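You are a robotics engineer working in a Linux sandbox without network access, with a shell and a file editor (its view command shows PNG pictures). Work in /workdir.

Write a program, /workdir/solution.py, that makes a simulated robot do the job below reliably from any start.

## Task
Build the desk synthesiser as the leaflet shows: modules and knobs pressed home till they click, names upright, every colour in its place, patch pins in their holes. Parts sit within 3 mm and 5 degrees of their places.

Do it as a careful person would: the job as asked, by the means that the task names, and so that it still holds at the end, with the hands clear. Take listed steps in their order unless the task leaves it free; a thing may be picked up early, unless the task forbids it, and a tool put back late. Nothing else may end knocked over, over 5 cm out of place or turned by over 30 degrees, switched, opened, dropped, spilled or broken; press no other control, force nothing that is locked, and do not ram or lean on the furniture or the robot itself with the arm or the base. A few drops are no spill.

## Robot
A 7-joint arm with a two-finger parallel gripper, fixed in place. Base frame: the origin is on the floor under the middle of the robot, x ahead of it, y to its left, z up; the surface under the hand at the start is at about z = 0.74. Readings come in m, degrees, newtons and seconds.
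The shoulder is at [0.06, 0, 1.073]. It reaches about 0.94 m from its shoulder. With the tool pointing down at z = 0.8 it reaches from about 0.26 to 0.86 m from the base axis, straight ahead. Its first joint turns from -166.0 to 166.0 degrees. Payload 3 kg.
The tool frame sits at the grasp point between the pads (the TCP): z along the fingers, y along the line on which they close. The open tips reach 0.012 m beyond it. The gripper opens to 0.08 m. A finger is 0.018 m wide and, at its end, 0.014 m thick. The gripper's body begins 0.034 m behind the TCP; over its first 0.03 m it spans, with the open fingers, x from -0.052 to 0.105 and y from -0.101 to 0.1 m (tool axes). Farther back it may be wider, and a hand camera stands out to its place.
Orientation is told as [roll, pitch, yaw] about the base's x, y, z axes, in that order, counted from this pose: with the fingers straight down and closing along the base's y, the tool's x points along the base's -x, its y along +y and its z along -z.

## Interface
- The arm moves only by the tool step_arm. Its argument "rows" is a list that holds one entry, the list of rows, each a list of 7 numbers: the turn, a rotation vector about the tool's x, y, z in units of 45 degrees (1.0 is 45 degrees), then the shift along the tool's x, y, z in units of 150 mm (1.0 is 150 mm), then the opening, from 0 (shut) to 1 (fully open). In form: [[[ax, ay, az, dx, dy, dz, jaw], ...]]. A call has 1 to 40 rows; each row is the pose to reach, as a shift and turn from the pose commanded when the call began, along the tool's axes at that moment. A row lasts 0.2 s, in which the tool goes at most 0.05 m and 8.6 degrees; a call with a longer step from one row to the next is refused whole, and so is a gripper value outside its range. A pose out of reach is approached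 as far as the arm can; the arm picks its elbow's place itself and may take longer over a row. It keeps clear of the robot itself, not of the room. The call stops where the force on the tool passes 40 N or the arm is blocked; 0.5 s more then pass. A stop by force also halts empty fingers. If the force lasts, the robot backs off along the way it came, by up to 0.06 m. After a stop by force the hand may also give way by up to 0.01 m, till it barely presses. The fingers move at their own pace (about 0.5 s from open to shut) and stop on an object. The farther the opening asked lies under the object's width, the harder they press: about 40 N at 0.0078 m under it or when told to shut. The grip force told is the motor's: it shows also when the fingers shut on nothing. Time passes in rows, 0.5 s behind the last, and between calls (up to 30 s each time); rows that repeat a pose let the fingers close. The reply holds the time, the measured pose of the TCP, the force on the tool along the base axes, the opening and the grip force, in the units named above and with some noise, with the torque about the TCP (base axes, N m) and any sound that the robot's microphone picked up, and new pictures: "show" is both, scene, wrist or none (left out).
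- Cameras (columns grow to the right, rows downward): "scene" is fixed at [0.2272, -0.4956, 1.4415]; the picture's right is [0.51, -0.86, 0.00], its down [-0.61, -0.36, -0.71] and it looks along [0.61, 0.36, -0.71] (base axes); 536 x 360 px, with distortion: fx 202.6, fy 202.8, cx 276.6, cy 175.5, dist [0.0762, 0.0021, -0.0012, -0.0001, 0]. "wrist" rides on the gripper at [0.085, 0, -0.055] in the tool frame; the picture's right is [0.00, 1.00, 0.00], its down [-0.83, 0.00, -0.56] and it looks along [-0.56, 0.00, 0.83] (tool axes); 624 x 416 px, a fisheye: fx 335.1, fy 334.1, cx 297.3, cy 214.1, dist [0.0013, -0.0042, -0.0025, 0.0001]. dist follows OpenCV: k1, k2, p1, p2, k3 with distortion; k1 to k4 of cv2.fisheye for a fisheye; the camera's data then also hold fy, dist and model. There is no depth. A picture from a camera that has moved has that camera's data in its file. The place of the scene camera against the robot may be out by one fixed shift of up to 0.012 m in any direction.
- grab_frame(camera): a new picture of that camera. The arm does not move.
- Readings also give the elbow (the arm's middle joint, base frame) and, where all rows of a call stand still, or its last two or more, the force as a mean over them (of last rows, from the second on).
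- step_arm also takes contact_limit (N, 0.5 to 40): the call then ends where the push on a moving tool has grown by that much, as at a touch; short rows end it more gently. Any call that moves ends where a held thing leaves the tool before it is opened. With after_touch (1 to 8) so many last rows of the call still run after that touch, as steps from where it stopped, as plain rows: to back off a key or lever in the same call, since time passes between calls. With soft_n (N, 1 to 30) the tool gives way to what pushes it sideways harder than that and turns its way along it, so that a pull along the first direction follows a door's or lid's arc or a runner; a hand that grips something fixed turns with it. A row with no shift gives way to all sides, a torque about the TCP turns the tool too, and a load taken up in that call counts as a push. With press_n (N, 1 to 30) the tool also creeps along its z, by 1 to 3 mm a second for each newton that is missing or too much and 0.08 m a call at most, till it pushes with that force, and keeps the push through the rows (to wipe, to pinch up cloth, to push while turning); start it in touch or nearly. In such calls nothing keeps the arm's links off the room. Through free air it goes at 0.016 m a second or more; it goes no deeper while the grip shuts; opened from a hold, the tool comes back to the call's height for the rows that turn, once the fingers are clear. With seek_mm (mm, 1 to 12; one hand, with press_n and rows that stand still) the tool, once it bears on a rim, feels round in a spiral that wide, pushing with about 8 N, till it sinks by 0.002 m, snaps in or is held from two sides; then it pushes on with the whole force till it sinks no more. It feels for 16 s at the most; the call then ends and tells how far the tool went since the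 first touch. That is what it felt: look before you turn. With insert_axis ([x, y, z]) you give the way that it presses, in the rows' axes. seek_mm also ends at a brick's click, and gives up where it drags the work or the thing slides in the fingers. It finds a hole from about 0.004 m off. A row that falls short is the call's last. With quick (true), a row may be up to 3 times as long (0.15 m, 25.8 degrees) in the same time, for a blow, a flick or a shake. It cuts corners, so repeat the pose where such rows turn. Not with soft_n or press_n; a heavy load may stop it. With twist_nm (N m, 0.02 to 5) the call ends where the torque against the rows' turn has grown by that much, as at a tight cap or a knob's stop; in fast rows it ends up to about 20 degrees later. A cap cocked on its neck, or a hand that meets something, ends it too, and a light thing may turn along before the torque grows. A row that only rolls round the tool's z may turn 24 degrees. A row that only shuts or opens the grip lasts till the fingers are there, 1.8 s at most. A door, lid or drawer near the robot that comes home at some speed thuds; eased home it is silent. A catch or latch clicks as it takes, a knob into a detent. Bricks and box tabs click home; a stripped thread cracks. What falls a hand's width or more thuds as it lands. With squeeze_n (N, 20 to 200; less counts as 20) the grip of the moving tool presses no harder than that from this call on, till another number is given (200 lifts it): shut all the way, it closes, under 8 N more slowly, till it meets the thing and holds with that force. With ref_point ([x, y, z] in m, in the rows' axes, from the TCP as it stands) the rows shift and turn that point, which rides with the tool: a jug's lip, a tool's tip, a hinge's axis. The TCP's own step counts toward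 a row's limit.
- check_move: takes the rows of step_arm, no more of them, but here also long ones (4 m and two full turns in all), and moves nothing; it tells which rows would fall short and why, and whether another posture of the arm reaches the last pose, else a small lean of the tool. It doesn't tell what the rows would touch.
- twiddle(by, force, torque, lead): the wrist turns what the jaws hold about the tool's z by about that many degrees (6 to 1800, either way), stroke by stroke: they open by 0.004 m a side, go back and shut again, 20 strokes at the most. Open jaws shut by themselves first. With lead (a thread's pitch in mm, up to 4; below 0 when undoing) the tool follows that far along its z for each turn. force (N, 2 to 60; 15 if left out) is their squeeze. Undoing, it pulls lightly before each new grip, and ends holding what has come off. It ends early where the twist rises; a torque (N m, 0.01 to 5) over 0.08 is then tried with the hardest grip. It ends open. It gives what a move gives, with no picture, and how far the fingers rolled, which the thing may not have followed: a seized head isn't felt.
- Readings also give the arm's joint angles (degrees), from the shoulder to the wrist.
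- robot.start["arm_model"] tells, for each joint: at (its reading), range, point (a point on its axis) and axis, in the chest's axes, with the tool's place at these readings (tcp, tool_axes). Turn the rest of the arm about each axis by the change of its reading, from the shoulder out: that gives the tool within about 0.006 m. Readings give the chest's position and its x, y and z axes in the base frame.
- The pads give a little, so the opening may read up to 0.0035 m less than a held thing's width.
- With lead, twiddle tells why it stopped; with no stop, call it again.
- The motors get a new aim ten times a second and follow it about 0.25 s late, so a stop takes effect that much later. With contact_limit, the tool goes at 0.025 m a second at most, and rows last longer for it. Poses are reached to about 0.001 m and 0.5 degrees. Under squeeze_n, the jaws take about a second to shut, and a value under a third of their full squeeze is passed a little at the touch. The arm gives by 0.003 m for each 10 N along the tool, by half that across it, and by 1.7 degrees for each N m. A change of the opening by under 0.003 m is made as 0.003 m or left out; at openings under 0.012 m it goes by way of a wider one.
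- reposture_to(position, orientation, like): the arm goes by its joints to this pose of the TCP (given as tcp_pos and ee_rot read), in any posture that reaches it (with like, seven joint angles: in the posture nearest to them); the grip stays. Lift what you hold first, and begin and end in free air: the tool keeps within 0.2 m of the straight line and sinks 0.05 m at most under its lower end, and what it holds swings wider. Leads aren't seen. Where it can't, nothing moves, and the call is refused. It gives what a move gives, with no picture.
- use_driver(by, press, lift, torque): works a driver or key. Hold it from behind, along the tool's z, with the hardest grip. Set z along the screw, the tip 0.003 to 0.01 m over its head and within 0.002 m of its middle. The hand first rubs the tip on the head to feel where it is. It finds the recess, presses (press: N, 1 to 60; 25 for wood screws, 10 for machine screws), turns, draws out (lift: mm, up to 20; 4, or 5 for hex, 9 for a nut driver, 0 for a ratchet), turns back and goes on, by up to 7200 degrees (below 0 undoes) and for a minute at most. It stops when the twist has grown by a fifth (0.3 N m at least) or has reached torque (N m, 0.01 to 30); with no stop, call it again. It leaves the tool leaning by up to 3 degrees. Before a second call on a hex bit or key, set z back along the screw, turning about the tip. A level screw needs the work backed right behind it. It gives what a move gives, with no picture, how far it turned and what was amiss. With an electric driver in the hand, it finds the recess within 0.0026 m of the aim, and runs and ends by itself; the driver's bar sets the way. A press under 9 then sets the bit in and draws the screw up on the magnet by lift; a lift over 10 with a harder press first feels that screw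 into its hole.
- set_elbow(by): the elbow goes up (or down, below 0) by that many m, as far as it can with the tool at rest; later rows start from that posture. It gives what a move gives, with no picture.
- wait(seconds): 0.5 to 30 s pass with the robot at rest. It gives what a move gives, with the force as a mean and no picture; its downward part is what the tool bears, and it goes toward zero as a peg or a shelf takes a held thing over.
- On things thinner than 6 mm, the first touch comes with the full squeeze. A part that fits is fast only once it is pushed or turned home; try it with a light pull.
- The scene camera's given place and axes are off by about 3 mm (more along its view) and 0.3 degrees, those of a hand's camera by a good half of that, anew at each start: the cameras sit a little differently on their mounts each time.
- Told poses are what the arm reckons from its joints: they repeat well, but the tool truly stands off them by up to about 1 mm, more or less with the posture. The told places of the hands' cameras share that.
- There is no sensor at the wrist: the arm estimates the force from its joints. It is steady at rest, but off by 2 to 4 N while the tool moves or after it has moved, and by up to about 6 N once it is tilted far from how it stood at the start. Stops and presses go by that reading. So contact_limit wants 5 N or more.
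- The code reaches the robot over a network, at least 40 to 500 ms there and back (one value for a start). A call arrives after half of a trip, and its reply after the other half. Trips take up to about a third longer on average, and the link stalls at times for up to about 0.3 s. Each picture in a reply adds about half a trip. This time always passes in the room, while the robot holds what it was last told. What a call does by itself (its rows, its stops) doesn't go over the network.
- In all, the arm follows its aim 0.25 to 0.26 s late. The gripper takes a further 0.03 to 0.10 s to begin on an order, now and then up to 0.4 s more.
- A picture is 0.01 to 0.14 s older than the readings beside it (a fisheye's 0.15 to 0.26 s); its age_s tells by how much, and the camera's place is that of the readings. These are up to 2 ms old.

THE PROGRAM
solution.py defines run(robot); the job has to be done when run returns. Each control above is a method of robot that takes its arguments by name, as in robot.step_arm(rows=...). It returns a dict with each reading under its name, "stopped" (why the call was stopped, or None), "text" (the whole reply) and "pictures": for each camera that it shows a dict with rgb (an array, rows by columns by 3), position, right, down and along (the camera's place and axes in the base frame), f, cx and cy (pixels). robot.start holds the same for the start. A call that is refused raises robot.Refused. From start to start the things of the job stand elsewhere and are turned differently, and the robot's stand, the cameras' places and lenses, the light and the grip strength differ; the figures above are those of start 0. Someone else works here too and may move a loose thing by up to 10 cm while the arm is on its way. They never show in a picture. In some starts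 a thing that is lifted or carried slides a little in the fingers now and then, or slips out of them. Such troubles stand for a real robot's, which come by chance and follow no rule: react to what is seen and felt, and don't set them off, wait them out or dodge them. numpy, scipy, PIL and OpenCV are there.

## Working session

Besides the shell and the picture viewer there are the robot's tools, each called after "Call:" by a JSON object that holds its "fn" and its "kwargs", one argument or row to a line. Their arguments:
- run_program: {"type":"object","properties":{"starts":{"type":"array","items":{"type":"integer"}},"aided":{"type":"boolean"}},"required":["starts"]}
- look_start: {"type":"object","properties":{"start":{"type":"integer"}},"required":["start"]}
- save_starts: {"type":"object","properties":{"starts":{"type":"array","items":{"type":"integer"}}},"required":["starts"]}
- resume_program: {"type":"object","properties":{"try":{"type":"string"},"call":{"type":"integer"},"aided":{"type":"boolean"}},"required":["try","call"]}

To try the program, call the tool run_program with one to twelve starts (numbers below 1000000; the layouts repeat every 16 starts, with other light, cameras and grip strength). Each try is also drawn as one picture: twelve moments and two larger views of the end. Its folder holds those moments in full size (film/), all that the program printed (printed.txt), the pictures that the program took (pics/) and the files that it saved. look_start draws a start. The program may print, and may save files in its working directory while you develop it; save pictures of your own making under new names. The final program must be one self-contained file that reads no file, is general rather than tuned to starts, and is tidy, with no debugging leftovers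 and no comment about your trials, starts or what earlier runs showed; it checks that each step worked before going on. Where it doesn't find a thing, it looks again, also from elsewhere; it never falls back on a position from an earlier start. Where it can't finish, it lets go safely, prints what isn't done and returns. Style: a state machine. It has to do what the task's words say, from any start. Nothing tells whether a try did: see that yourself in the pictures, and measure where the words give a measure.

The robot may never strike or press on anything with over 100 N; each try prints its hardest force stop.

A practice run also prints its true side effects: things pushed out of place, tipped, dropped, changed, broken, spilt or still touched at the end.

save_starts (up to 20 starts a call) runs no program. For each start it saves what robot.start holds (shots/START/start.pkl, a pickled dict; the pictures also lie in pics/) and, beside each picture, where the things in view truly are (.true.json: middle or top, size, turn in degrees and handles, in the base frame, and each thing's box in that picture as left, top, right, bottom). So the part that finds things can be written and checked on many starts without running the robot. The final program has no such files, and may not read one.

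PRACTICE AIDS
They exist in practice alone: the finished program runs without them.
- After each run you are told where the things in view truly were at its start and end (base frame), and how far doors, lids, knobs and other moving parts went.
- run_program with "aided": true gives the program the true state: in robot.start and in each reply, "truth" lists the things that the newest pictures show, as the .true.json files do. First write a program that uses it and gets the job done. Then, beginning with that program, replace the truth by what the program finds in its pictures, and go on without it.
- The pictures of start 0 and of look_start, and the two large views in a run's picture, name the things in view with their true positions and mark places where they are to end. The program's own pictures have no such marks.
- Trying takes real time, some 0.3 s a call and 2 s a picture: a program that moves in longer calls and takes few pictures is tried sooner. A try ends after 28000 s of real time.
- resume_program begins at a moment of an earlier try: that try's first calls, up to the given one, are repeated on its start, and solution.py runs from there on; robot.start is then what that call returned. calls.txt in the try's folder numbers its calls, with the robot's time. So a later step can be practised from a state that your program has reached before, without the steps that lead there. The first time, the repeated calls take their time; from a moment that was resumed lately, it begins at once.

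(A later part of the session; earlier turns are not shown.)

```bash
cd /workdir && wc -l src/*.py && cat src/50_job.py
```

```text
   148 src/10_base.py
   235 src/20_arm.py
   313 src/30_view.py
   399 src/35_parts.py
   305 src/40_room.py
   307 src/45_plan.py
   269 src/48_hand.py
   399 src/50_job.py
  2375 total


# ----------------------------------------------------------------------------------- the job

MOST_TRIES = 14
ENTRY = {'module': 0.027, 'knob': 0.010, 'pin': 0.013}
CLICK_FORCE = 28.0


def leaflet():
    """The seats in the order in which the leaflet fills them."""
    modules = [Seat(f'{name} module', 'module', colour, x, 0.0) for (name, colour, _), x in zip(MODULES, BAYS)]
    knobs = [Seat(f'{place} knob of the {module.name}', 'knob', colour, module.x, y, module)
             for module, (_, _, colours) in zip(modules, MODULES)
             for place, colour, y in zip(('upper', 'lower'), colours, SHAFTS)]
    pins = [Seat(f'{colour} pin in {hole}', 'pin', colour, *HOLES[4 * 'ABCD'.index(hole[0]) + int(hole[1]) - 1])
            for colour, hole in PINS]
    return modules + knobs + pins


class Job:
    """The state machine: each state does one step, checks it and returns the next state."""

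    def __init__(self, robot):
        self.arm, self.room = Arm(robot), Room()
        self.kinematics = self.arm.kinematics
        self.pilot = Pilot(self.arm, self.room)
        self.eyes = Eyes(self.pilot)
        self.seats = leaflet()
        self.views = []
        self.seat = self.part = self.grasp = self.home = self.goal = None
        self.lost_at = []
        self.failed_grasps = []
        self.seated = False
        self.clicks = self.pops = 0
        self.searches = self.reviews = self.hindrances = 0

    def run(self):
        state = self.find_case
        while state:
            try:
                state = state()
            except Slipped:
                state = self.after_slip
            except Hindered:
                state = self.back_off

    @property
    def open_seats(self):
        return [seat for seat in self.seats if seat not in self.room.fitted]

    @property
    def wanted_modules(self):
        return [seat.colour for seat in self.open_seats if seat.kind == 'module']

    @property
    def click_owed(self):
        """Whether the part in hand has yet to click, or a latch has opened since the last check."""
        return self.arm.clicks < self.clicks + (self.seat.kind != 'pin')

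    def overview(self, azimuth, outward):
        """A picture from high over this bearing, with the camera's side toward the robot or away."""
        target = np.append(self.kinematics.shoulder[:2], DESK) + (0.55 if outward else 0.68) * heading(azimuth)
        yaw, tilt = (azimuth + 180.0, 40.0) if outward else (azimuth, 15.0)
        return self.eyes.picture_from(Pose(sighting(target, yaw, tilt, 0.5), yaw, tilt))

    # Getting to know the room.

    def find_case(self):
        """Looks round till the case is in sight, then charts the desk about it."""
        glances = []
        for azimuth in (25, -10, 60, 95, -45, 130, -80):
            glances.append(self.overview(azimuth, outward=False))
            score, case = search(glances[-1:], lambda step: draw_case(step, 0), PATCH_PANEL)[0]
            if score > 0.62:
                break
        else:
            score, case = search(glances, lambda step: draw_case(step, 0), PATCH_PANEL)[0]
        middle = self.kinematics.azimuth(case.at())
        self.views = [self.overview(middle + turn, outward=False) for turn in (-70, -35, 0, 35)]
        self.views += [self.overview(middle + turn, outward=True) for turn in (52, 17, -17, -52)]
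        self.room.case = search(self.views, lambda step: draw_case(step, 0), PATCH_PANEL)[0][1]
        self.eyes.mount = fit_mount(self.views, self.room.case)
        self.room.chart(self.eyes.adjust(self.views))
        return self.calibrate

    def calibrate(self):
        """Measures the camera's mount and colour cast on the patch panel, from four sides."""
        eyes, room = self.eyes, self.room
        if not (eyes.look_at_case() or eyes.look_at_case((-0.05, 0.05))):
            return self.finish
        middle, views = room.case.at(*HOLES.mean(0)), []
        for turn, tilt, distance in ((-70, 0, 0.18), (0, 20, 0.26), (70, 10, 0.2), (170, 10, 0.2)):
            yaws = self.kinematics.azimuth(middle) + turn + np.array([0, -20, 20, -40, 40])
            views += eyes.look(middle, distance, yaws=yaws, tilt=tilt)
        eyes.mount = fit_mount(self.views + views, room.case)
        eyes.white = panel_colour(eyes.adjust(views), room.case)
        self.views = eyes.adjust(self.views + views)
        eyes.look_at_case()
        return self.find_parts

    def find_parts(self):
        """Finds the modules, the tray, and the knobs and pins on and round it."""
        eyes, room = self.eyes, self.room
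        eyes.find_modules(self.views, self.wanted_modules)
        trays = []
        for score, tray in search(self.views, draw_tray, BOARD)[:5]:
            quality, tray = fit_tray(nearest(self.views, tray.at(), 4) or self.views, replace(tray, z=RIM), 0.006)
            trays.append((score + 2 * quality - room.case.covers(tray.at(), CASE_HALF + 0.06), tray))
        tray = max(trays, key=lambda item: item[0])[1]
        close = [view for y, side in ((-0.13, 0.09), (0.0, -0.09), (0.13, 0.09))
                 for view in eyes.look(tray.at(0.0, y), 0.29, (-side, side), tray.yaw + BROADSIDE)]
        room.tray = fit_tray(close, tray, 0.003)[1]
        self.views += close
        room.chart(self.views)
        eyes.find_small_parts(close, room.tray, 0.27)
        self.views = []
        return self.choose

    def search_again(self):
        """Looks over the desk for a missing part, from other places each time."""
        self.searches += 1
        room = self.room
        yaws = 75.0 * self.searches + np.arange(0.0, 360.0, 30.0)
        toward_tray = unit(room.tray.at(z=DESK) - room.case.at(z=DESK))
        row = room.case.at(z=DESK) + np.outer((-0.2, -0.32, 0.0, -0.44, 0.2), toward_tray)
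        tray = [room.tray.at(x, y) for x, y in ((0, 0), (0, 0.15), (0, -0.15), (-0.14, 0.08), (-0.14, -0.08))]
        places = np.array([*row, *tray] if self.seat.kind == 'module' else [*tray, *row[::-1]])
        places += 0.03 * heading(130.0 * self.searches)
        tilt = 0.0 if self.seat.kind == 'module' and self.searches % 2 else 27.0
        for point in (*self.lost_at, *places[room.on_desk(places, -0.05)]):
            self.scan(point, 0.27, 0.17, yaws, tilt)
            if any(part.failures < 3 and self.plain(part) for part in self.candidates()):
                return self.choose
        self.seat.tries += 3
        return self.choose

    @staticmethod
    def plain(part):
        """Whether the part was seen well enough to stop looking for it."""
        return part.kind != 'module' or part.quality > SURE_MODULE_QUALITY

    def scan(self, point, distance, reach, yaws=None, tilt=27.0):
        """Takes a stereo pair of this place and renews what is known of the parts there."""
        views, frame = self.eyes.look(point, distance, (-distance / 4, distance / 4), yaws, tilt), Frame(*point, 0.0)
        if self.seat.kind != 'module':
            self.eyes.follow_tray(views)
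            self.eyes.find_small_parts(views, frame, reach, {self.seat.colour: 0.005 * self.seat.tries})
            return views
        self.eyes.find_modules(views, self.wanted_modules, frame, reach + 0.06)
        if not any(self.plain(part) and frame.covers(part.centre, reach + 0.06) for part in self.candidates()):
            self.eyes.find_fallen(views, self.seat.colour, frame, reach)
        return views

    # One part after the other.

    def candidates(self):
        return [part for part in self.room.loose if (part.kind, part.colour) == (self.seat.kind, self.seat.colour)]

    def choose(self):
        """Takes up the leaflet's next seat and a part for it, first one that is in the way on the case."""
        ready = [seat for seat in self.open_seats if seat.tries < MOST_TRIES and seat.base not in self.open_seats]
        if not ready:
            return self.review
        self.seat = ready[0]
        parts = [part for part in self.candidates() if part.failures < 5]
        if not parts:
            return self.search_again
        self.part = max(parts, key=lambda part: part.quality - 0.15 * part.failures
                        + 0.4 * (part.kind != 'module' and self.room.case.covers(part.centre, CASE_HALF)))
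        return self.inspect

    def inspect(self):
        """Looks closely at the chosen part, which may have been moved since it was last seen."""
        self.seat.tries += 1
        known = self.part
        yaws, tilt = 100.0 * known.failures + np.arange(0.0, 360.0, 30.0) if known.failures else None, 27.0
        if known.kind == 'module' and not known.standing:
            yaws = bearing(known.axis) + (-1) ** known.failures * np.array([20, -20, 50, -50, 80, -80, 120, -120, 180])
            tilt -= min(known.slant, 32.0)
        views = self.scan(known.centre, 0.22, 0.06, yaws, tilt)
        same = [part for part in self.candidates() if part is not known
                and np.linalg.norm(part.centre - known.centre) < 0.04]
        if not same:
            self.room.loose = [part for part in self.room.loose if part is not known]
            if known.kind != 'module':
                self.eyes.find_small_parts(views, known.frame, 0.16)
            return self.choose
        self.part = min(same, key=lambda part: np.linalg.norm(part.centre - known.centre))
        self.part.failures = max(self.part.failures, known.failures * self.part.overlaps(known))
        for seat in self.open_seats:
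            if self.part.sits_like(seat.part(self.room.case)):
                self.seat = seat
                return self.adopt
        if self.part.kind == 'module' and not self.part.standing:
            return self.inspect if known.standing else self.plan
        if self.part.kind == 'knob':
            self.eyes.find_bore(self.part, views)
        return self.plan if self.part.way_known else self.give_up_part

    def adopt(self):
        """Leaves a part that is found in its seat there, and presses it if it has to click."""
        self.room.loose.remove(self.part)
        self.home, self.seated = self.seat.part(self.room.case), True
        return self.check if self.part.kind == 'pin' else self.press_home

    def give_up_part(self):
        self.part.failures += 1
        return self.choose

    def plan(self):
        """Chooses a grasp that leads to the seat, or else to a place where the part lies better."""
        part, planner = self.part, Planner(self.kinematics, self.room, self.part)
        module, lying = part.kind == 'module', not part.standing
        grasps = planner.grasps(part)
        if lying and not module and (part.failures or all(grasp.value < 1.2 for grasp in grasps)):
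            grasps += planner.skewed_grasps(part)
        for grasp in grasps:
            grasp.value -= 0.5 * sum(grasp.pose.resembles(pose) for pose in self.failed_grasps)
        grasps.sort(key=lambda grasp: -grasp.value)
        homes = [] if module and lying else [self.seat.part(self.room.case)]
        if part.kind == 'pin' and lying:
            homes += self.room.block_homes(part)
        for least in (1.3, -np.inf):
            good = [grasp for grasp in grasps if grasp.value > least]
            for self.home in homes:
                self.grasp, self.goal = planner.direct(good, self.home)
                if self.grasp:
                    return self.grip
            self.home, self.grasp = None, planner.indirect(good if part.failures < 2 or not part.upright else [])
            if self.grasp:
                return self.grip
            awkward = lying and not any(grasp.value > (0.2 if module else 0.8) for grasp in grasps)
            if (awkward or lying and least < 0) and part.failures < 4 and planner.nudging(part):
                return self.nudge
        return self.give_up_part

    def nudge(self):
        """Rolls a hemmed-in knob or pin into the open, or tips an overturned module back."""
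        pose, shift = Planner(self.kinematics, self.room, self.part).nudging(self.part)
        self.arm.opening = FULL_OPENING if self.part.kind == 'module' else 0.0
        self.pilot.travel(pose.moved(0.016 * UP))
        self.arm.go(pose.moved(-0.001 * UP), step=0.002, contact_limit=6.0)
        self.arm.ease()
        self.arm.go(self.arm.pose.moved(shift), step=0.003, contact_limit=15.0)
        self.arm.rise(0.03)
        self.part.centre = self.part.centre + shift / 2
        return self.inspect if self.seat.tries < MOST_TRIES else self.choose

    def grip(self):
        """Closes on the part, gently lest it shoots off, and lifts it if the fingers find its width."""
        arm, grasp = self.arm, self.grasp
        arm.opening = grasp.opening
        self.failed_grasps.append(grasp.pose)
        self.pilot.travel(grasp.pose.moved(0.02 * heading(grasp.pose.yaw + 90.0, grasp.pose.bank + 90.0)))
        if arm.feel_to(grasp.pose) < 0.003:
            arm.shut(gentle=True)
            if abs(arm.width + 0.001 - grasp.width) < 0.001 + 0.07 * grasp.width:
                self.failed_grasps.pop()
                self.room.take(self.part)
                grasp.offset = ((self.part.centre - arm.place) @ arm.axes - grasp.centre) * (1, 0, 1)
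                arm.held_width, arm.gentle = arm.width, self.home is None
                arm.rise(0.018)
                return self.insert if self.home else self.set_down
            arm.open_to(grasp.opening)
        arm.rise(0.03)
        self.part.failures += 1
        return self.inspect if self.seat.tries < MOST_TRIES else self.choose

    def carry_to(self, pose):
        self.pilot.travel(pose, (self.part.bulk() - self.grasp.pose.place) @ self.grasp.pose.axes)

    def release(self):
        self.arm.open_to(self.grasp.width + 0.007)
        self.arm.rise(0.035)

    def as_held(self, pose):
        """The planned pose, corrected for where the fingers have truly closed on the part."""
        return pose.moved(-pose.axes @ self.grasp.offset)

    def insert(self):
        """Brings the held part into its bay, shaft or hole, and presses what has to click."""
        arm, kind, pose = self.arm, self.part.kind, self.as_held(self.goal)
        self.carry_to(pose.moved((ENTRY[kind] + 0.007) * UP))
        if arm.feel_to(pose.moved(0.0015 * UP)) > 0.004:
            arm.ease()
            arm.press(10.0, rows=3, seek_mm=5)
        if arm.place[2] - pose.place[2] > ENTRY[kind] - 0.004:
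            arm.rise(0.015)
            self.part.failures += 1
            return self.set_down
        if kind != 'pin' and self.click_owed:
            arm.press(CLICK_FORCE)
        self.release()
        if not self.room.case.covers(self.home.centre, CASE_HALF):
            return self.left_at(self.home)
        self.seated = False
        return self.press_home if self.click_owed else self.check

    def press_home(self):
        """Presses the part with the shut fingertips till it clicks; after a pop also those near it."""
        arm = self.arm
        parts = [seat.part(self.room.case) for seat in (self.seat, *self.room.fitted) if seat.kind != 'pin']
        parts.sort(key=lambda part: np.linalg.norm(part.centre - self.home.centre))
        arm.shut()
        for part in parts[:6 if arm.pops > self.pops else 1]:
            if self.click_owed:
                pose = Planner(self.kinematics, self.room).touching(part.crown, arm.pose.yaw)
                self.pilot.travel(pose.moved(0.016 * UP))
                arm.feel_to(pose)
                arm.press(30.0, rows=10)
                arm.rise(0.02)
        return self.check

    def check(self):
        """Looks whether the part is in its place, and where the case now stands."""
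        views = self.eyes.look_at_case() or self.eyes.look_at_case((-0.05, 0.05))
        clicked = self.seat.kind != 'pin' and not self.click_owed
        self.clicks, self.pops = self.arm.clicks, self.arm.pops
        if clicked or self.seated or views and self.eyes.in_place(views, self.seat.part(self.room.case)):
            self.room.fitted.append(self.seat)
            self.lost_at = []
        else:
            self.lost_at = [self.home.centre]
            self.scan(self.home.centre, 0.22, 0.12)
        return self.choose

    def set_down(self):
        """Puts the held part down where it suits the next grasp, or else where it came from."""
        resting = Planner(self.kinematics, self.room).resting(self.grasp)
        pose, part = resting[:2] if resting else (self.grasp.pose, self.part)
        pose = self.as_held(pose)
        self.carry_to(pose.moved(ENTRY[part.kind] * UP))
        self.arm.feel_to(pose)
        self.arm.ease()
        self.release()
        if self.home:
            self.eyes.look_at_case()
        return self.left_at(part)

    def left_at(self, part):
        failures = self.part.failures if self.home else (self.part.failures + 1) * self.part.upright
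        self.part = replace(part, failures=failures)
        self.room.loose.append(self.part)
        return self.inspect if self.seat.tries < MOST_TRIES else self.choose

    # Mishaps, and the end.

    def after_slip(self):
        """Looks for the part that has left the fingers, a little way back along their path."""
        back = (self.grasp.pose.place - self.arm.place)[:2]
        under = np.append(self.arm.place[:2] + unit(back) * min(0.07, np.linalg.norm(back)), DESK)
        self.lost_at = [under]
        self.arm.rise(0.04)
        self.arm.rest(8)
        self.scan(under, 0.27, 0.17)
        return self.choose

    def back_off(self):
        """Frees the hand after a move that failed, puts down what it holds and tries anew."""
        self.hindrances += 1
        if self.hindrances > 12:
            return self.finish
        self.arm.rise(0.04)
        if self.arm.held_width:
            return self.set_down
        if self.seat is None:
            return self.find_case
        self.seat.tries += 1
        return self.give_up_part if self.part else self.choose

    def review(self):
        """Looks over the work once more, and goes back to what is not in its place."""
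        self.reviews += 1
        views = self.eyes.look_at_case((-0.05, 0.05))
        amiss = [seat for seat in self.room.fitted if views and seat.kind == 'pin'
                 and not self.eyes.in_place(views, seat.part(self.room.case))]
        self.room.fitted = [seat for seat in self.room.fitted if seat not in amiss]
        for seat in self.open_seats:
            seat.tries = min(seat.tries, MOST_TRIES // 2)
        for part in self.room.loose:
            part.failures = min(part.failures, 1)
        return self.choose if self.open_seats and self.reviews < 3 else self.finish

    def finish(self):
        """Leaves the hand open and clear of the desk, and tells what is not done."""
        for seat in self.open_seats:
            print(f'Not done: the {seat.name}.')
        try:
            if self.arm.held_width:
                self.arm.feel_to(self.arm.pose.at_height(DESK + 0.012))
            self.arm.open_to(self.arm.width + 0.01)
            self.arm.go(self.arm.pose.at_height(max(self.arm.place[2], DESK + 0.25)))
        except (Slipped, Hindered):
            print('The hand could not be drawn back.')


def run(robot):
    Job(robot).run()
```

```bash
cd /workdir && cat src/10_base.py && cat dev/rp.py
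```

```text
"""Builds the desk synthesiser: modules into the case, knobs onto the shafts, pins into the holes.

Lengths are in metres and angles in degrees. The case's frame has x toward the patch panel and
y toward the end where the names stand; a module's frame has y toward its name.
"""
import itertools
import math
from dataclasses import dataclass, replace
from functools import cached_property

import cv2
import numpy as np
from scipy import ndimage
from scipy.optimize import least_squares
from scipy.spatial.transform import Rotation

UP = np.array([0.0, 0.0, 1.0])

# The leaflet: modules from left to right with their upper and lower knobs, then the pins.
MODULES = (('oscillator', 'silver', ('red', 'black')),
           ('filter', 'blue', ('cream', 'black')),
           ('envelope', 'orange', ('black', 'cream')),
           ('echo', 'green', ('cream', 'red')),
           ('output', 'black', ('red',)))
PINS = (('red', 'A1'), ('red', 'C2'), ('yellow', 'B3'), ('yellow', 'D4'),
        ('green', 'D1'), ('green', 'A4'))

# Heights above the floor.
DESK = 0.740
BOARD = DESK + 0.006
RIM = DESK + 0.009
BLOCK = DESK + 0.021
PATCH_PANEL = DESK + 0.040
MODULE_PANEL = DESK + 0.042

# Sizes of the parts, and the places in the case's frame.
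CASE_HALF = np.array([0.180, 0.070])
MODULE_HALF = np.array([0.0225, 0.064])
MODULE_HEIGHT = 0.028
TAB_HALF = np.array([0.0045, 0.011])
TAB_HEIGHT = 0.018
MODULE_BOXES = np.array([[(-0.0225, -0.064, -0.002), (0.0225, 0.064, 0.0)],
                         [(-0.0195, -0.052, -0.0273), (0.0195, 0.052, -0.002)],
                         [(-0.004, -0.0102, 0.0), (0.004, 0.0102, 0.0175)]])
SHAFTS = (0.034, -0.034)
BAYS = -0.141 + 0.0455 * np.arange(5)
HOLES = np.array([(0.088 + 0.022 * column, 0.022 - 0.022 * row)
                  for column in range(4) for row in range(4)])
TRAY_HALF = np.array([0.085, 0.145])
RIM_WIDTH = 0.0035
BLOCK_HALF = np.array([0.070, 0.040])
BLOCK_Y = 0.085
BLOCK_HOLES = np.array([(x, BLOCK_Y + y) for x in (-0.05, 0.0, 0.05) for y in (-0.025, 0.025)])
RADIUS = {'knob': 0.008, 'pin': 0.006}
LENGTH = {'knob': 0.017, 'pin': 0.020}
TIP_RADIUS = 0.0023
TIP_LENGTH = 0.013

FULL_OPENING = 0.08
STRAIGHT_ELBOW = 34.0
LINK_RADIUS = 0.062

# The hand camera's place and line of sight in the tool's frame.
CAMERA = np.array([0.085, 0.0, -0.055])
SIGHT = np.array([-0.562, 0.0, 0.827])


def unit(v):
    return v / np.maximum(np.linalg.norm(v, axis=-1, keepdims=True), 1e-12)


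def wrap(angle):
    return (angle + 180.0) % 360.0 - 180.0


def bearing(v):
    return np.degrees(np.arctan2(v[..., 1], v[..., 0]))


def heading(yaw, rise=0.0):
    """Unit vectors at these bearings, rising by so many degrees."""
    yaw, rise = np.broadcast_arrays(np.radians(yaw), np.radians(rise))
    return np.stack([np.cos(yaw) * np.cos(rise), np.sin(yaw) * np.cos(rise), np.sin(rise)], -1)


def tool_axes(yaw, tilt, bank=0.0):
    """The tool's axes as columns; a tilt above 0 lifts the camera's side, a bank the side of its y."""
    yaw, tilt, bank = np.broadcast_arrays(yaw, tilt, bank)
    ahead, up = heading(yaw), heading(yaw + 90.0, bank + 90.0)
    cos, sin = np.cos(np.radians(tilt))[..., None], np.sin(np.radians(tilt))[..., None]
    return np.stack([sin * up - cos * ahead, heading(yaw + 90.0, bank), -sin * ahead - cos * up], -1)


def tool_angles(axes):
    """The yaw, tilt and bank of a tool with these axes."""
    yaw, bank = bearing(axes[..., 1]) - 90.0, np.degrees(np.arcsin(axes[..., 2, 1]))
    return yaw, np.degrees(np.arctan2(axes[..., 2, 0], -axes[..., 2, 2])), bank


def lattice(*axes):
    """All combinations of the values, one to a row."""
    return np.stack(np.meshgrid(*axes, indexing='ij'), -1).reshape(-1, len(axes))


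def outline(half, step):
    """Points round a rectangle and their outward normals."""
    points, normals = [], []
    for axis, sign in itertools.product((0, 1), (-1, 1)):
        side = half[1 - axis]
        along = np.linspace(-side, side, max(2, int(2 * side / step)) + 2)[1:-1]
        points.append(np.insert(along[:, None], axis, sign * half[axis], 1))
        normals.append(np.tile(sign * np.eye(2)[axis], (len(along), 1)))
    return np.concatenate(points), np.concatenate(normals)


def spread(poses, points):
    """Flat points of a thing's frame in the room, for poses given as rows of x, y, z, yaw."""
    poses = np.asarray(poses, float)[..., None, :]
    points = np.asarray(points, float)
    return (poses[..., :3] + points[..., :1] * heading(poses[..., 3])
            + points[..., 1:2] * heading(poses[..., 3] + 90.0))


@dataclass
class Frame:
    """A flat thing's middle, at the height of its face, and its turn."""
    x: float
    y: float
    z: float
    yaw: float

    @property
    def row(self):
        return np.array([self.x, self.y, self.z, self.yaw])

    def at(self, x=0.0, y=0.0, z=None):
        point = spread(self.row, [(x, y)])[0]
        return point if z is None else np.append(point[:2], z)

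    def local(self, points):
        offset = np.asarray(points)[..., :2] - (self.x, self.y)
        return np.stack([offset @ heading(self.yaw)[:2], offset @ heading(self.yaw + 90.0)[:2]], -1)

    def box(self, half, x=0.0, y=0.0):
        return spread(self.row, np.array([(-1, -1), (1, -1), (1, 1), (-1, 1)]) * half + (x, y))

    def covers(self, points, half):
        return (np.abs(self.local(points)) <= half).all(-1)
"""Offline access to a debug run: R=Run('016_start35'); R.view(n), R.room()."""
from ds import *
import glob, json
class Run:
    def __init__(s, name):
        s.d = glob.glob(f'/workdir/runs/*{name}')[-1] + '/'; s.calls = pickle.load(open(s.d + 'calls.pkl', 'rb')); s.st = pickle.load(open(s.d + 'state.pkl', 'rb'))
        s.pics = [i for i, c in enumerate(s.calls) if i and not isinstance(c[2], str) and c[2].get('pictures')]
        s.files = dict(zip(s.pics, sorted(glob.glob(s.d + 'pics/*_wrist.png'), key=lambda f: int(os.path.basename(f).split('_')[0]))[1:]))
        s.K = Kinematics(s.calls[0][2])
    def reply(s, n):
        r = dict(s.calls[n][2]); r['pictures'] = {k: dict(v) for k, v in r['pictures'].items()}
        if n in s.files: r['pictures']['wrist']['rgb'] = cv2.imread(s.files[n])[..., ::-1].copy()
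        return r
    def view(s, n):
        r = s.reply(n); v = View(r['pictures']['wrist'], r['grip_width']); v.correct(s.st['mount']); v.name = n
        if s.st['white'] is not None: v.balance(s.st['white'])
        return v
    def views(s, a, b): return [s.view(n) for n in s.pics if a <= n <= b]
    def room(s):
        r = Room(); r.desk, r.furniture = s.st["desk"], s.st["furniture"]; r.unknown = ~np.any([look_up(r.desk, o * area_points(DESK, .004), .004) for o in (1, 1.2, 1.5)], 0); r.case = Frame(*s.st['case']); r.tray = s.st['tray'] is not None and Frame(*s.st['tray']) or None; return r
    def eyes(s):
        e = Eyes.__new__(Eyes); e.room = s.room(); e.kinematics = s.K; return e
def roommap(room, txt=''):
    z = cv2.dilate(Relief(room).heights, np.ones((3, 3)))[::4, ::4]
    col = cv2.applyColorMap(np.clip((z - 0.70) / 0.3 * 255, 0, 255).astype(np.uint8), cv2.COLORMAP_JET)[..., ::-1].copy()
    h, w = room.desk.shape; col = col[:h, :w]; col[(room.desk == 0) & (z[:h, :w] < .741)] = 0
    im = np.transpose(col, (1, 0, 2))[::-1, ::-1].astype(np.uint8).copy()[20:300, 40:440]; cv2.putText(im, txt, (2, 14), 0, .5, (255, 255, 255)); return im
```

```bash
cd /workdir && cat src/48_hand.py && cat src/20_arm.py
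```

```text
# ------------------------------------------------------------------- travelling and looking

LEAST_QUALITY = {'cream': 0.42, 'black': 0.48, 'red': 0.45, 'yellow': 0.45, 'green': 0.45}
LEAST_MODULE_QUALITY = 0.55
LEAST_FALLEN_QUALITY = 0.5
SURE_MODULE_QUALITY = 0.62
BORE_DARKNESS = 0.13
BROADSIDE = np.array([90, -90, 60, -60, 120, -120, 0, 180])


class Pilot:
    """Takes the hand through the room, clear of all that is known to be there."""

    def __init__(self, arm, room):
        self.arm, self.room, self.kinematics = arm, room, arm.kinematics

    def travel(self, goal, load=None, show='none'):
        """Goes to a pose, by feel where the room is uncharted; load outlines a held thing in the tool's frame."""
        relief = Relief(self.room)
        path = self.route(goal, relief, load)
        if path is None and self.arm.elbow_sags():
            self.arm.lift_elbow()
            path = self.route(goal, relief, load)
        if path is None:
            self.unwind(goal)
            path = self.route(goal, relief, load)
        if path is None:
            raise Hindered('there is no way there')
        path.append(path[-1])
        doubts = relief.doubt(np.array([pose.place for pose in path]), np.array([pose.axes for pose in path]))
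        for doubtful, stretch in itertools.groupby(range(len(path)), lambda row: doubts[row] > 0):
            poses = [path[row] for row in stretch]
            care = {'contact_limit': 12.0} if doubtful else {}
            if not self.arm.run(poses, show if poses[-1] is path[-1] else 'none', **care):
                if doubtful and self.arm.reply['stopped']:
                    self.room.shun(self.arm.place)
                raise Hindered('the hand was stopped on its way')

    def unwind(self, goal):
        """Draws the hand up and in, and there takes a posture that suits the goal."""
        start, kinematics = self.arm.pose, self.kinematics
        inward = replace(start, place=kinematics.shoulder + 0.5 * heading(kinematics.azimuth(start.place)))
        inward = inward.at_height(DESK + 0.36)
        self.arm.go(start.at_height(max(start.place[2], DESK + 0.25)))
        self.arm.go(inward)
        turn = kinematics.azimuth(inward.place) - kinematics.azimuth(goal.place)
        self.arm.reposture(Pose(inward.place, goal.yaw + turn, goal.tilt / 2))

    def route(self, goal, relief, load):
        """Poses to the goal that the arm can follow, with the turn made where it is able to."""
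        start, kinematics = self.arm.pose, self.kinematics
        swing = (kinematics.azimuth(goal.place) - kinematics.azimuth(start.place)
                 - math.degrees(kinematics.posture_for(goal)[6] - self.arm.joints[6]))
        goal = replace(goal, yaw=start.yaw + swing + wrap(goal.yaw - start.yaw - swing))
        middle = (start.place + goal.place) / 2
        inward = middle + (0.55 - kinematics.radius(middle)) * heading(kinematics.azimuth(middle))
        for via in (None, goal.place, start.place, middle, inward):
            turning = [] if via is None else [replace(start, place=via), replace(goal, place=via)]
            corners = [start, *turning, goal]
            level = [start] + [pose for a, b in zip(corners, corners[1:]) for pose in line(a, b, 0.04)]
            cruise = self.lifted(level, relief, load)
            path = cruise[1:]
            if cruise[0].place[2] > start.place[2]:
                path = line(start, cruise[0], 0.025) + path
            if cruise[-1].place[2] > goal.place[2] + 0.001:
                path += cruise[-1:] + line(cruise[-1], goal, 0.025)
            postures = kinematics.follow(self.arm.joints, path)
            if postures is not None and self.arm_clear(postures, goal, relief):
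                return path
        return None

    def arm_clear(self, postures, goal, relief):
        """Whether the arm keeps clear on its way, and at the goal has the room that was planned."""
        postures = np.vstack([postures, self.kinematics.posture_for(goal)])
        *way, arrived, planned = relief.headroom(self.kinematics.links(postures))
        return min(way) >= min(0.008, way[0] - 0.002) and arrived > min(0.045, planned - 0.008)

    def lifted(self, poses, relief, load):
        """The poses raised so that the hand and its load pass over everything."""
        places, axes = np.array([pose.place for pose in poses]), np.array([pose.axes for pose in poses])
        points = np.concatenate([*(part[::5] for part in finger_points(self.arm.opening, self.arm.opening)),
                                 np.zeros((0, 3)) if load is None else load])
        needed = np.max([relief.floor(places, axes, points, 0.02) + 0.012,
                         DESK + 0.045 - (points @ axes.transpose(0, 2, 1))[..., 2].min(1),
                         relief.wary_floor(places, axes) + 0.015,
                         relief.floor(places, axes, np.concatenate([BODY[::2], FLANGE]), 0.02) + 0.012], 0)
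        apart = np.abs(np.subtract.outer(*[np.arange(len(poses))] * 2))
        heights = np.maximum(places[:, 2], (needed - 0.012 * np.maximum(apart - 1, 0)).max(1))
        return [pose.at_height(z) for pose, z in zip(poses, heights)]


def sighting(target, yaw, tilt, distance):
    """The tool's place that has the target in the middle of the picture, at this distance."""
    return target - tool_axes(yaw, tilt) @ (CAMERA + distance * SIGHT)


def nearest(views, point, count):
    """So many of the views that show the point and its surroundings, the nearest first."""
    showing = [view for view in views if view.sees(point + 0.013 * heading(np.arange(0, 360, 60))).all()]
    return sorted(showing, key=lambda view: np.linalg.norm(view.position - point))[:count]


class Eyes:
    """Takes pictures with the hand camera and keeps the room's list of loose parts."""

    def __init__(self, pilot):
        self.pilot, self.arm, self.room, self.kinematics = pilot, pilot.arm, pilot.room, pilot.kinematics
        self.mount = np.zeros(6)
        self.white = None

    def adjust(self, views):
        for view in views:
            view.correct(self.mount)
            if self.white is not None:
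                view.balance(self.white)
        return views

    def picture_from(self, pose, tidy=True):
        """A picture from this pose; with tidy, an elbow that has sagged is lifted first."""
        self.arm.opening = FULL_OPENING
        self.pilot.travel(pose, show='wrist')
        if tidy and self.arm.elbow_sags():
            self.arm.lift_elbow()
            self.arm.rest(show='wrist')
        return self.adjust([View(self.arm.reply['pictures']['wrist'], self.arm.width)])[0]

    def look(self, target, distance, sides=(0.0,), yaws=None, tilt=27.0):
        """Pictures of the target, stepping aside by these lengths; yaws come in order of liking."""
        kinematics, planner = self.kinematics, Planner(self.kinematics, self.room)
        if yaws is None:
            yaws = self.arm.pose.yaw + np.arange(0.0, 360.0, 30.0)
            yaws = yaws[np.argsort(np.abs(kinematics.roll(target, yaws) - math.degrees(self.arm.joints[6])))]
        yaw, side = lattice(yaws, sides).T
        axes = tool_axes(yaw, tilt)
        for back in np.arange(0.0, 0.3, 0.05):
            places = sighting(target - back * heading(kinematics.azimuth(target)), yaw, tilt, distance)
            places += side[:, None] * axes[:, :, 1]
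            lowest = planner.relief.lowest(places, axes, FULL_OPENING, FULL_OPENING, 0.02)
            rise = np.maximum(0, lowest + 0.03 - places[:, 2])
            places[:, 2] += rise
            worth = (planner.comfort(places, axes) - 15 * rise).reshape(len(yaws), -1).min(1)
            if np.isfinite(worth).any():
                first = len(sides) * (worth - 0.04 * np.arange(len(yaws))).argmax()
                return [self.picture_from(Pose(places[first + k], yaw[first], tilt), k == 0) for k in range(len(sides))]
        raise Hindered('there is no place to look from')

    def look_at_case(self, sides=(0.0,)):
        """Pictures of the whole case, from which its pose is brought up to date."""
        case = self.room.case
        views = self.look(case.at(0.02, 0.0), 0.25, sides, case.yaw + BROADSIDE)
        fitted = fit_case(views, case, 0.005)
        if fitted is None:
            modules = sum(seat.kind == 'module' for seat in self.room.fitted)
            _, rough = search(views, lambda step: draw_case(step, modules), PATCH_PANEL)[0]
            fitted = fit_case(views, rough, 0.009)
        if fitted is not None:
            self.room.case = fit_case(views, fitted, 0.002) or fitted
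        return views if fitted else None

    def follow_tray(self, views):
        """Brings the tray's pose up to date, if the views show enough of it and it has been shifted."""
        tray = self.room.tray
        edges = (outline(TRAY_HALF, 0.02)[0], outline(BLOCK_HALF, 0.01)[0] + (0, BLOCK_Y))
        if all(np.mean([view.sees(spread(tray.row, edge)) for view in views]) > 0.5 for edge in edges):
            quality, shifted = fit_tray(views, tray, 0.008)
            if quality > fit_tray(views, tray, 0.0)[0] + 0.09:
                self.room.tray = shifted

    def note(self, found, stale):
        """Takes the found parts into the list, in place of the stale ones and of their doubles."""
        known = self.room.loose
        taken = [seat.part(self.room.case) for seat in self.room.fitted]
        self.room.loose = [part for part in known if part not in stale]
        for part in sorted(found, key=lambda part: -part.quality):
            if any(part.overlaps(other) for other in taken):
                continue
            taken.append(part)
            part.failures = max([old.failures for old in known if part.overlaps(old)], default=0)
            self.room.loose = [old for old in self.room.loose if not part.overlaps(old)] + [part]
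            self.room.clear_round(part)

    def find_modules(self, views, colours, frame=None, reach=1.0):
        """Lists the modules of these colours that lie about level within reach of the frame."""
        frame, found = frame or self.room.case, []
        for colour in colours:
            seeds = []
            for _, seed in module_seeds(views, colour):
                if (self.room.on_desk(seed.at(), 0.12) and frame.covers(seed.at(), reach) and len(seeds) < 4
                        and all(np.linalg.norm(seed.at() - other.at()) > 0.03 for other in seeds)
                        and not self.room.case.covers(seed.at(), CASE_HALF)):
                    seeds.append(seed)
            for seed in seeds:
                near = nearest(views, seed.at(), 3)
                if len(near) >= 2:
                    found.append(fit_module(near, colour, np.append(seed.row, (0, 0)), 0.006))
        found = [module for module in found if module.quality > LEAST_MODULE_QUALITY and self.may_rest(module)]
        stale = [part for part in self.room.loose if part.kind == 'module' and frame.covers(part.centre, 0.05)]
        self.note(found, stale)

    def find_fallen(self, views, colour, frame, reach):
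        """Lists the module of this colour within reach of the frame, however and wherever it lies."""
        seeds, found = fallen_seeds(views, colour, frame, reach, self.room.case), []
        for _ in range(5):
            normals = module_axes(seeds)[:, :, 2]
            alike = (np.linalg.norm(seeds[:, :3] - seeds[0, :3], axis=1) < 0.015) & (normals @ normals[0] > 0.85)
            found.append(fit_module(views, colour, seeds[alike][:10], 0.005))
            seeds = seeds if alike.all() else seeds[~alike]
        best = max(found, key=lambda module: module.quality - (not self.may_rest(module)))
        best = max(best, fit_module(views, colour, best.row, 0.002), key=lambda module: module.quality)
        if best.quality > LEAST_FALLEN_QUALITY and self.may_rest(best):
            self.note([best], [])

    def may_rest(self, module):
        """Whether a module could lie there: over the desk, neither in it nor in the case's walls."""
        near = self.room.on_desk(module.centre, 0.12 if module.quality > SURE_MODULE_QUALITY else 0.04)
        return near and -0.005 < module.foot - DESK < 0.065 and not self.room.inside_case(module.bulk()).any()

    def find_small_parts(self, views, frame, reach, leniency=()):
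        """Lists the loose knobs and pins within reach of the frame, and drops those gone from its middle."""
        found = []
        for colour, seed in part_seeds(views, frame, np.array([reach, reach]) + 0.02):
            near = nearest(views, seed, 3)
            if len(near) >= 2 and frame.covers(seed, reach) and self.room.on_desk(seed, 0.02):
                part = fit_part(near, colour, seed, self.room.ground_under(seed))
                least = LEAST_QUALITY[colour] + 0.1 * self.room.case.covers(part.centre, CASE_HALF)
                if part.quality + dict(leniency).get(colour, 0.0) > least and self.settle(part, views):
                    found.append(part)
        self.note(found, [part for part in self.room.loose if part.kind != 'module'
                          and frame.covers(part.centre, 0.05) and len(nearest(views, part.centre, 2)) == 2])

    def settle(self, part, views):
        """Sets a part on what lies under it and tells its ends apart; whether it rests there at all."""
        ground = self.room.ground_under(part.centre)
        beside = part.centre + np.outer(np.linspace(-0.024, 0.024, 17), part.axis)
        level = all(self.room.ground_under(point) == ground for point in beside)
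        if abs(part.axis[2]) < (0.2 if level else 0.06):
            part.axis = heading(bearing(part.axis))
        gap = part.foot - ground
        if gap < (0.006 if level else 0.002) and (part.standing or abs(part.axis[2]) < 0.1):
            toward = np.mean([unit(view.position - part.centre) for view in nearest(views, part.centre, 3) or views], 0)
            part.centre = part.centre - gap * toward / toward[2]
        if part.standing:
            part.axis = UP if part.kind == 'pin' and not self.room.hole_at(part.centre) else -UP
        elif part.kind == 'pin':
            part.axis = part.axis * math.copysign(1, tip_lead(nearest(views, part.centre, 3) or views, part))
        part.way_known = part.kind == 'pin'
        return -0.006 < gap < (0.004 if part.standing else 0.012)

    def find_bore(self, knob, views):
        """Points the knob's axis at its bored end, looking along it if it lies on its side."""
        if not knob.standing:
            yaws = bearing(knob.axis) + np.array([0, 180, 20, -20, 160, -160, 40, -40, 140, -140])
            views = self.look(knob.centre, 0.17, yaws=yaws, tilt=-8.0)
        for end in (1, -1):
            darkness = [value for value in (bore_darkness(view, knob, end) for view in views) if value is not None]
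            if darkness:
                knob.axis = knob.axis * (end if np.mean(darkness) > BORE_DARKNESS else -end)
                knob.way_known = True
                return

    def in_place(self, views, home):
        """Whether the views show the part at its home."""
        if home.kind == 'module':
            seen = fit_module(views, home.colour, home.row, 0.001)
            return seen.quality > LEAST_FALLEN_QUALITY and np.linalg.norm(seen.centre - home.centre) < 0.003
        crown = home.crown + 0.0045 * heading(np.arange(0, 360, 45))
        return tint_score(views, crown, home.colour) > 0.3


# ----------------------------------------------------------------------------------- the arm

@dataclass
class Pose:
    """The tool's place, yaw, tilt and bank."""
    place: np.ndarray
    yaw: float
    tilt: float
    bank: float = 0.0

    @property
    def axes(self):
        return tool_axes(self.yaw, self.tilt, self.bank)

    def moved(self, shift):
        return replace(self, place=self.place + shift)

    def resembles(self, other):
        return (np.linalg.norm(self.place - other.place) < 0.012 and abs(wrap(self.yaw - other.yaw)) < 20
                and abs(self.tilt - other.tilt) < 12)

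    def at_height(self, z):
        return replace(self, place=np.append(self.place[:2], z))


class Kinematics:
    """The arm as seven turns about the axes given in the arm model."""

    def __init__(self, start):
        model = start['arm_model']
        origin, chest = np.array(start['chest position']), np.array(start['chest axes']).T
        self.zero = np.radians(model['at'])
        self.limits = np.radians(model['range']).T
        self.points = origin + np.array(model['point']) @ chest.T
        self.axes = unit(np.array(model['axis']) @ chest.T)
        self.tcp = origin + chest @ np.array(model['tcp'])
        self.tool = Rotation.from_matrix(chest @ np.array(model['tool_axes']).T).as_matrix()
        self.shoulder = self.points[0]

    def azimuth(self, places):
        return bearing(places - self.shoulder)

    def radius(self, places):
        return np.linalg.norm((places - self.shoulder)[..., :2], axis=-1)

    def roll(self, places, yaws):
        """About the last joint's angle for this yaw of the tool."""
        middle = np.degrees(self.limits[:, 6].mean())
        return middle + wrap(self.azimuth(places) - yaws - middle)

    def forward(self, joints):
        """Tool place, tool axes, joint points and joint axes for a batch of postures."""
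        turn, shift = np.tile(np.eye(3), (len(joints), 1, 1)), np.zeros((len(joints), 3))
        points, axes = np.empty((2, len(joints), 7, 3))
        for i, axis in enumerate(self.axes):
            points[:, i], axes[:, i] = turn @ self.points[i] + shift, turn @ axis
            turn = turn @ Rotation.from_rotvec(np.outer(joints[:, i] - self.zero[i], axis)).as_matrix()
            shift = points[:, i] - turn @ self.points[i]
        return turn @ self.tcp + shift, turn @ self.tool, points, axes

    def links(self, joints):
        """For each posture, the middles of balls that stand for the wrist and the forearm."""
        tcp, axes, points, pivots = self.forward(joints)
        wrist, side, back = points[:, 5], pivots[:, 5], unit(points[:, 3] - points[:, 5])
        balls = [tcp - length * axes[:, :, 2] for length in (0.15, 0.21, 0.27)]
        balls += [wrist + aside * side + behind * back for aside, behind in (
            (-0.01, 0.0), (0.04, 0.0), (0.085, 0.0), (0.065, 0.07), (0.055, 0.14), (0.02, 0.21), (0.0, 0.3))]
        return np.stack(balls, 1)

    def solve(self, places, axes, joints, steps=25):
        """Postures for these tool poses near the given ones, and the degrees they have to spare."""
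        for step in range(steps + 1):
            at, now, points, pivots = self.forward(joints)
            turn = Rotation.from_matrix(axes @ now.transpose(0, 2, 1)).as_rotvec()
            miss = np.concatenate([places - at, 0.25 * turn], 1)
            size = np.linalg.norm(miss, axis=1)
            if step == steps or size.max() < 2e-4:
                break
            rates = np.concatenate([np.cross(pivots, at[:, None] - points), 0.25 * pivots], 2)
            damped = rates.transpose(0, 2, 1) @ rates + (1e-4 + 0.1 * size ** 2)[:, None, None] * np.eye(6)
            joints = np.clip(joints + (rates @ np.linalg.solve(damped, miss[..., None]))[..., 0], *self.limits)
        spare = np.degrees(np.minimum(joints - self.limits[0], self.limits[1] - joints).min(1))
        spare = np.minimum(spare, np.degrees(joints[:, 3]) - STRAIGHT_ELBOW)
        return joints, np.where(size < 1e-3, spare, -1.0)

    def posture(self, places, axes):
        """Postures with the elbow up for these tool poses, and the degrees they have to spare."""
        seeds = np.tile([0.0, 25.0, 0.0, 110.0, 0.0, 45.0, 0.0], (len(places), 1))
        seeds[:, 0], seeds[:, 6] = self.azimuth(places), self.roll(places, tool_angles(axes)[0])
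        return self.solve(places, axes, np.clip(np.radians(seeds), *self.limits))

    def posture_for(self, pose):
        return self.posture(pose.place[None], pose.axes[None])[0][0]

    def follow(self, joints, poses):
        """The postures in which the arm runs through these poses from this one; None if it can't."""
        postures = [joints[None]]
        for pose in poses:
            after, spare = self.solve(pose.place[None], pose.axes[None], postures[-1], steps=8)
            if spare[0] < 1.0 or np.abs(after - postures[-1]).max() > 0.6:
                return None
            postures.append(after)
        return np.concatenate(postures)


class Slipped(Exception):
    """The held thing has left the fingers."""


class Hindered(Exception):
    """A move could not be made as planned."""


class Arm:
    """Moves the tool in the base frame and keeps the latest readings."""

    def __init__(self, robot):
        self.robot = robot
        self.kinematics = Kinematics(robot.start)
        self.reply = robot.start
        self.opening = FULL_OPENING
        self.gentle = False
        self.held_width = None
        self.clicks = self.pops = 0

    @property
    def place(self):
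        return np.array(self.reply['tcp_pos'])

    @property
    def axes(self):
        return Rotation.from_euler('xyz', self.reply['ee_rot'], degrees=True).as_matrix() @ tool_axes(0.0, 0.0)

    @property
    def pose(self):
        return Pose(self.place, *tool_angles(self.axes))

    @property
    def joints(self):
        return np.radians(self.reply['joint angles'])

    @property
    def width(self):
        return self.reply['grip_width']

    def call(self, control, **arguments):
        """Uses one of the robot's controls, listens for latches and notices a lost hold."""
        try:
            self.reply = control(**arguments)
        except self.robot.Refused as refusal:
            raise Hindered(str(refusal)) from None
        sounds = ' '.join(text for text in self.reply['text'].split('\n') if text.startswith('heard'))
        self.pops += sounds.count('pop')
        self.clicks += sounds.count('snap') + sounds.count('click') - sounds.count('pop')
        if self.held_width and (self.width < 0.004 or 'left the tool' in (self.reply['stopped'] or '')):
            self.held_width = None
            raise Slipped()

    def send(self, steps, show='none', **options):
        """One call of step_arm with these turns and shifts; whether it ran to its end."""
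        rows = [[*map(float, step), self.opening / FULL_OPENING] for step in steps]
        squeeze = 20 if self.gentle and not self.opening else 200
        self.call(self.robot.step_arm, rows=[rows], show=show, squeeze_n=squeeze, **options)
        return not self.reply['stopped'] and 'out of reach' not in self.reply['text']

    def run(self, poses, show='none', **options):
        """Runs through poses that lie a row apart; whether the tool came to the last."""
        for first in range(0, len(poses), 40):
            place, axes = self.place, self.axes
            steps = [np.append(Rotation.from_matrix(axes.T @ pose.axes).as_rotvec() / (np.pi / 4),
                               (pose.place - place) @ axes / 0.15) for pose in poses[first:first + 40]]
            if not self.send(steps, show if first + 40 >= len(poses) else 'none', **options):
                return False
        return True

    def go(self, goal, step=0.02, **options):
        """Goes straight to a pose nearby."""
        start = self.pose
        goal = replace(goal, yaw=start.yaw + wrap(goal.yaw - start.yaw))
        return self.run(line(start, goal, step), **options)

    def feel_to(self, goal):
        """Goes slowly to the pose, or as far as the first touch; the height that is still missing."""
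        self.go(goal, step=0.005, contact_limit=8.0)
        return self.place[2] - goal.place[2]

    def rise(self, height):
        return self.go(self.pose.moved(height * UP), step=0.012)

    def rest(self, rows=1, **options):
        return self.send(np.zeros((rows, 6)), **options)

    def open_to(self, opening):
        self.held_width = None
        self.opening = min(opening, FULL_OPENING)
        self.rest(2)

    def shut(self, gentle=False):
        self.opening, self.gentle = 0.0, gentle
        self.rest(3)

    def press(self, force, rows=6, **options):
        """Presses straight down and then takes most of the load off again."""
        self.rest(rows, press_n=force, insert_axis=[float(-z) for z in self.axes[2]], **options)
        self.ease()

    def ease(self):
        excess = self.reply['wrist_force'][2] - 6.0
        if excess > 4.0:
            self.send([np.append(np.zeros(3), 0.00022 * excess * self.axes[2] / 0.15)])

    def elbow_sags(self):
        """Whether the elbow has wandered from the place over the arm that the plans count on."""
        postures = np.array([self.joints, self.kinematics.posture_for(self.pose)])
        now, planned = self.kinematics.forward(postures)[2][:, 3]
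        return np.linalg.norm(now - planned) > 0.035 and now[2] < planned[2] - 0.002

    def lift_elbow(self):
        self.call(self.robot.set_elbow, by=0.3)

    def reposture(self, goal):
        """Goes to the pose by the joints, into the posture with the elbow up."""
        angles = Rotation.from_matrix(goal.axes @ tool_axes(0.0, 0.0)).as_euler('xyz', degrees=True)
        self.call(self.robot.reposture_to, position=goal.place.tolist(), orientation=angles.tolist(),
                  like=np.degrees(self.kinematics.posture_for(goal)).tolist())


def line(start, goal, step):
    """Poses a row apart from start to goal."""
    shift, angles = goal.place - start.place, np.array([start.yaw, start.tilt, start.bank])
    turn = (goal.yaw, goal.tilt, goal.bank) - angles
    count = max(1, math.ceil(np.linalg.norm(shift) / step), math.ceil(np.linalg.norm(turn) / 7.5))
    return [Pose(start.place + share * shift, *(angles + share * turn)) for share in np.arange(1, count + 1) / count]
```

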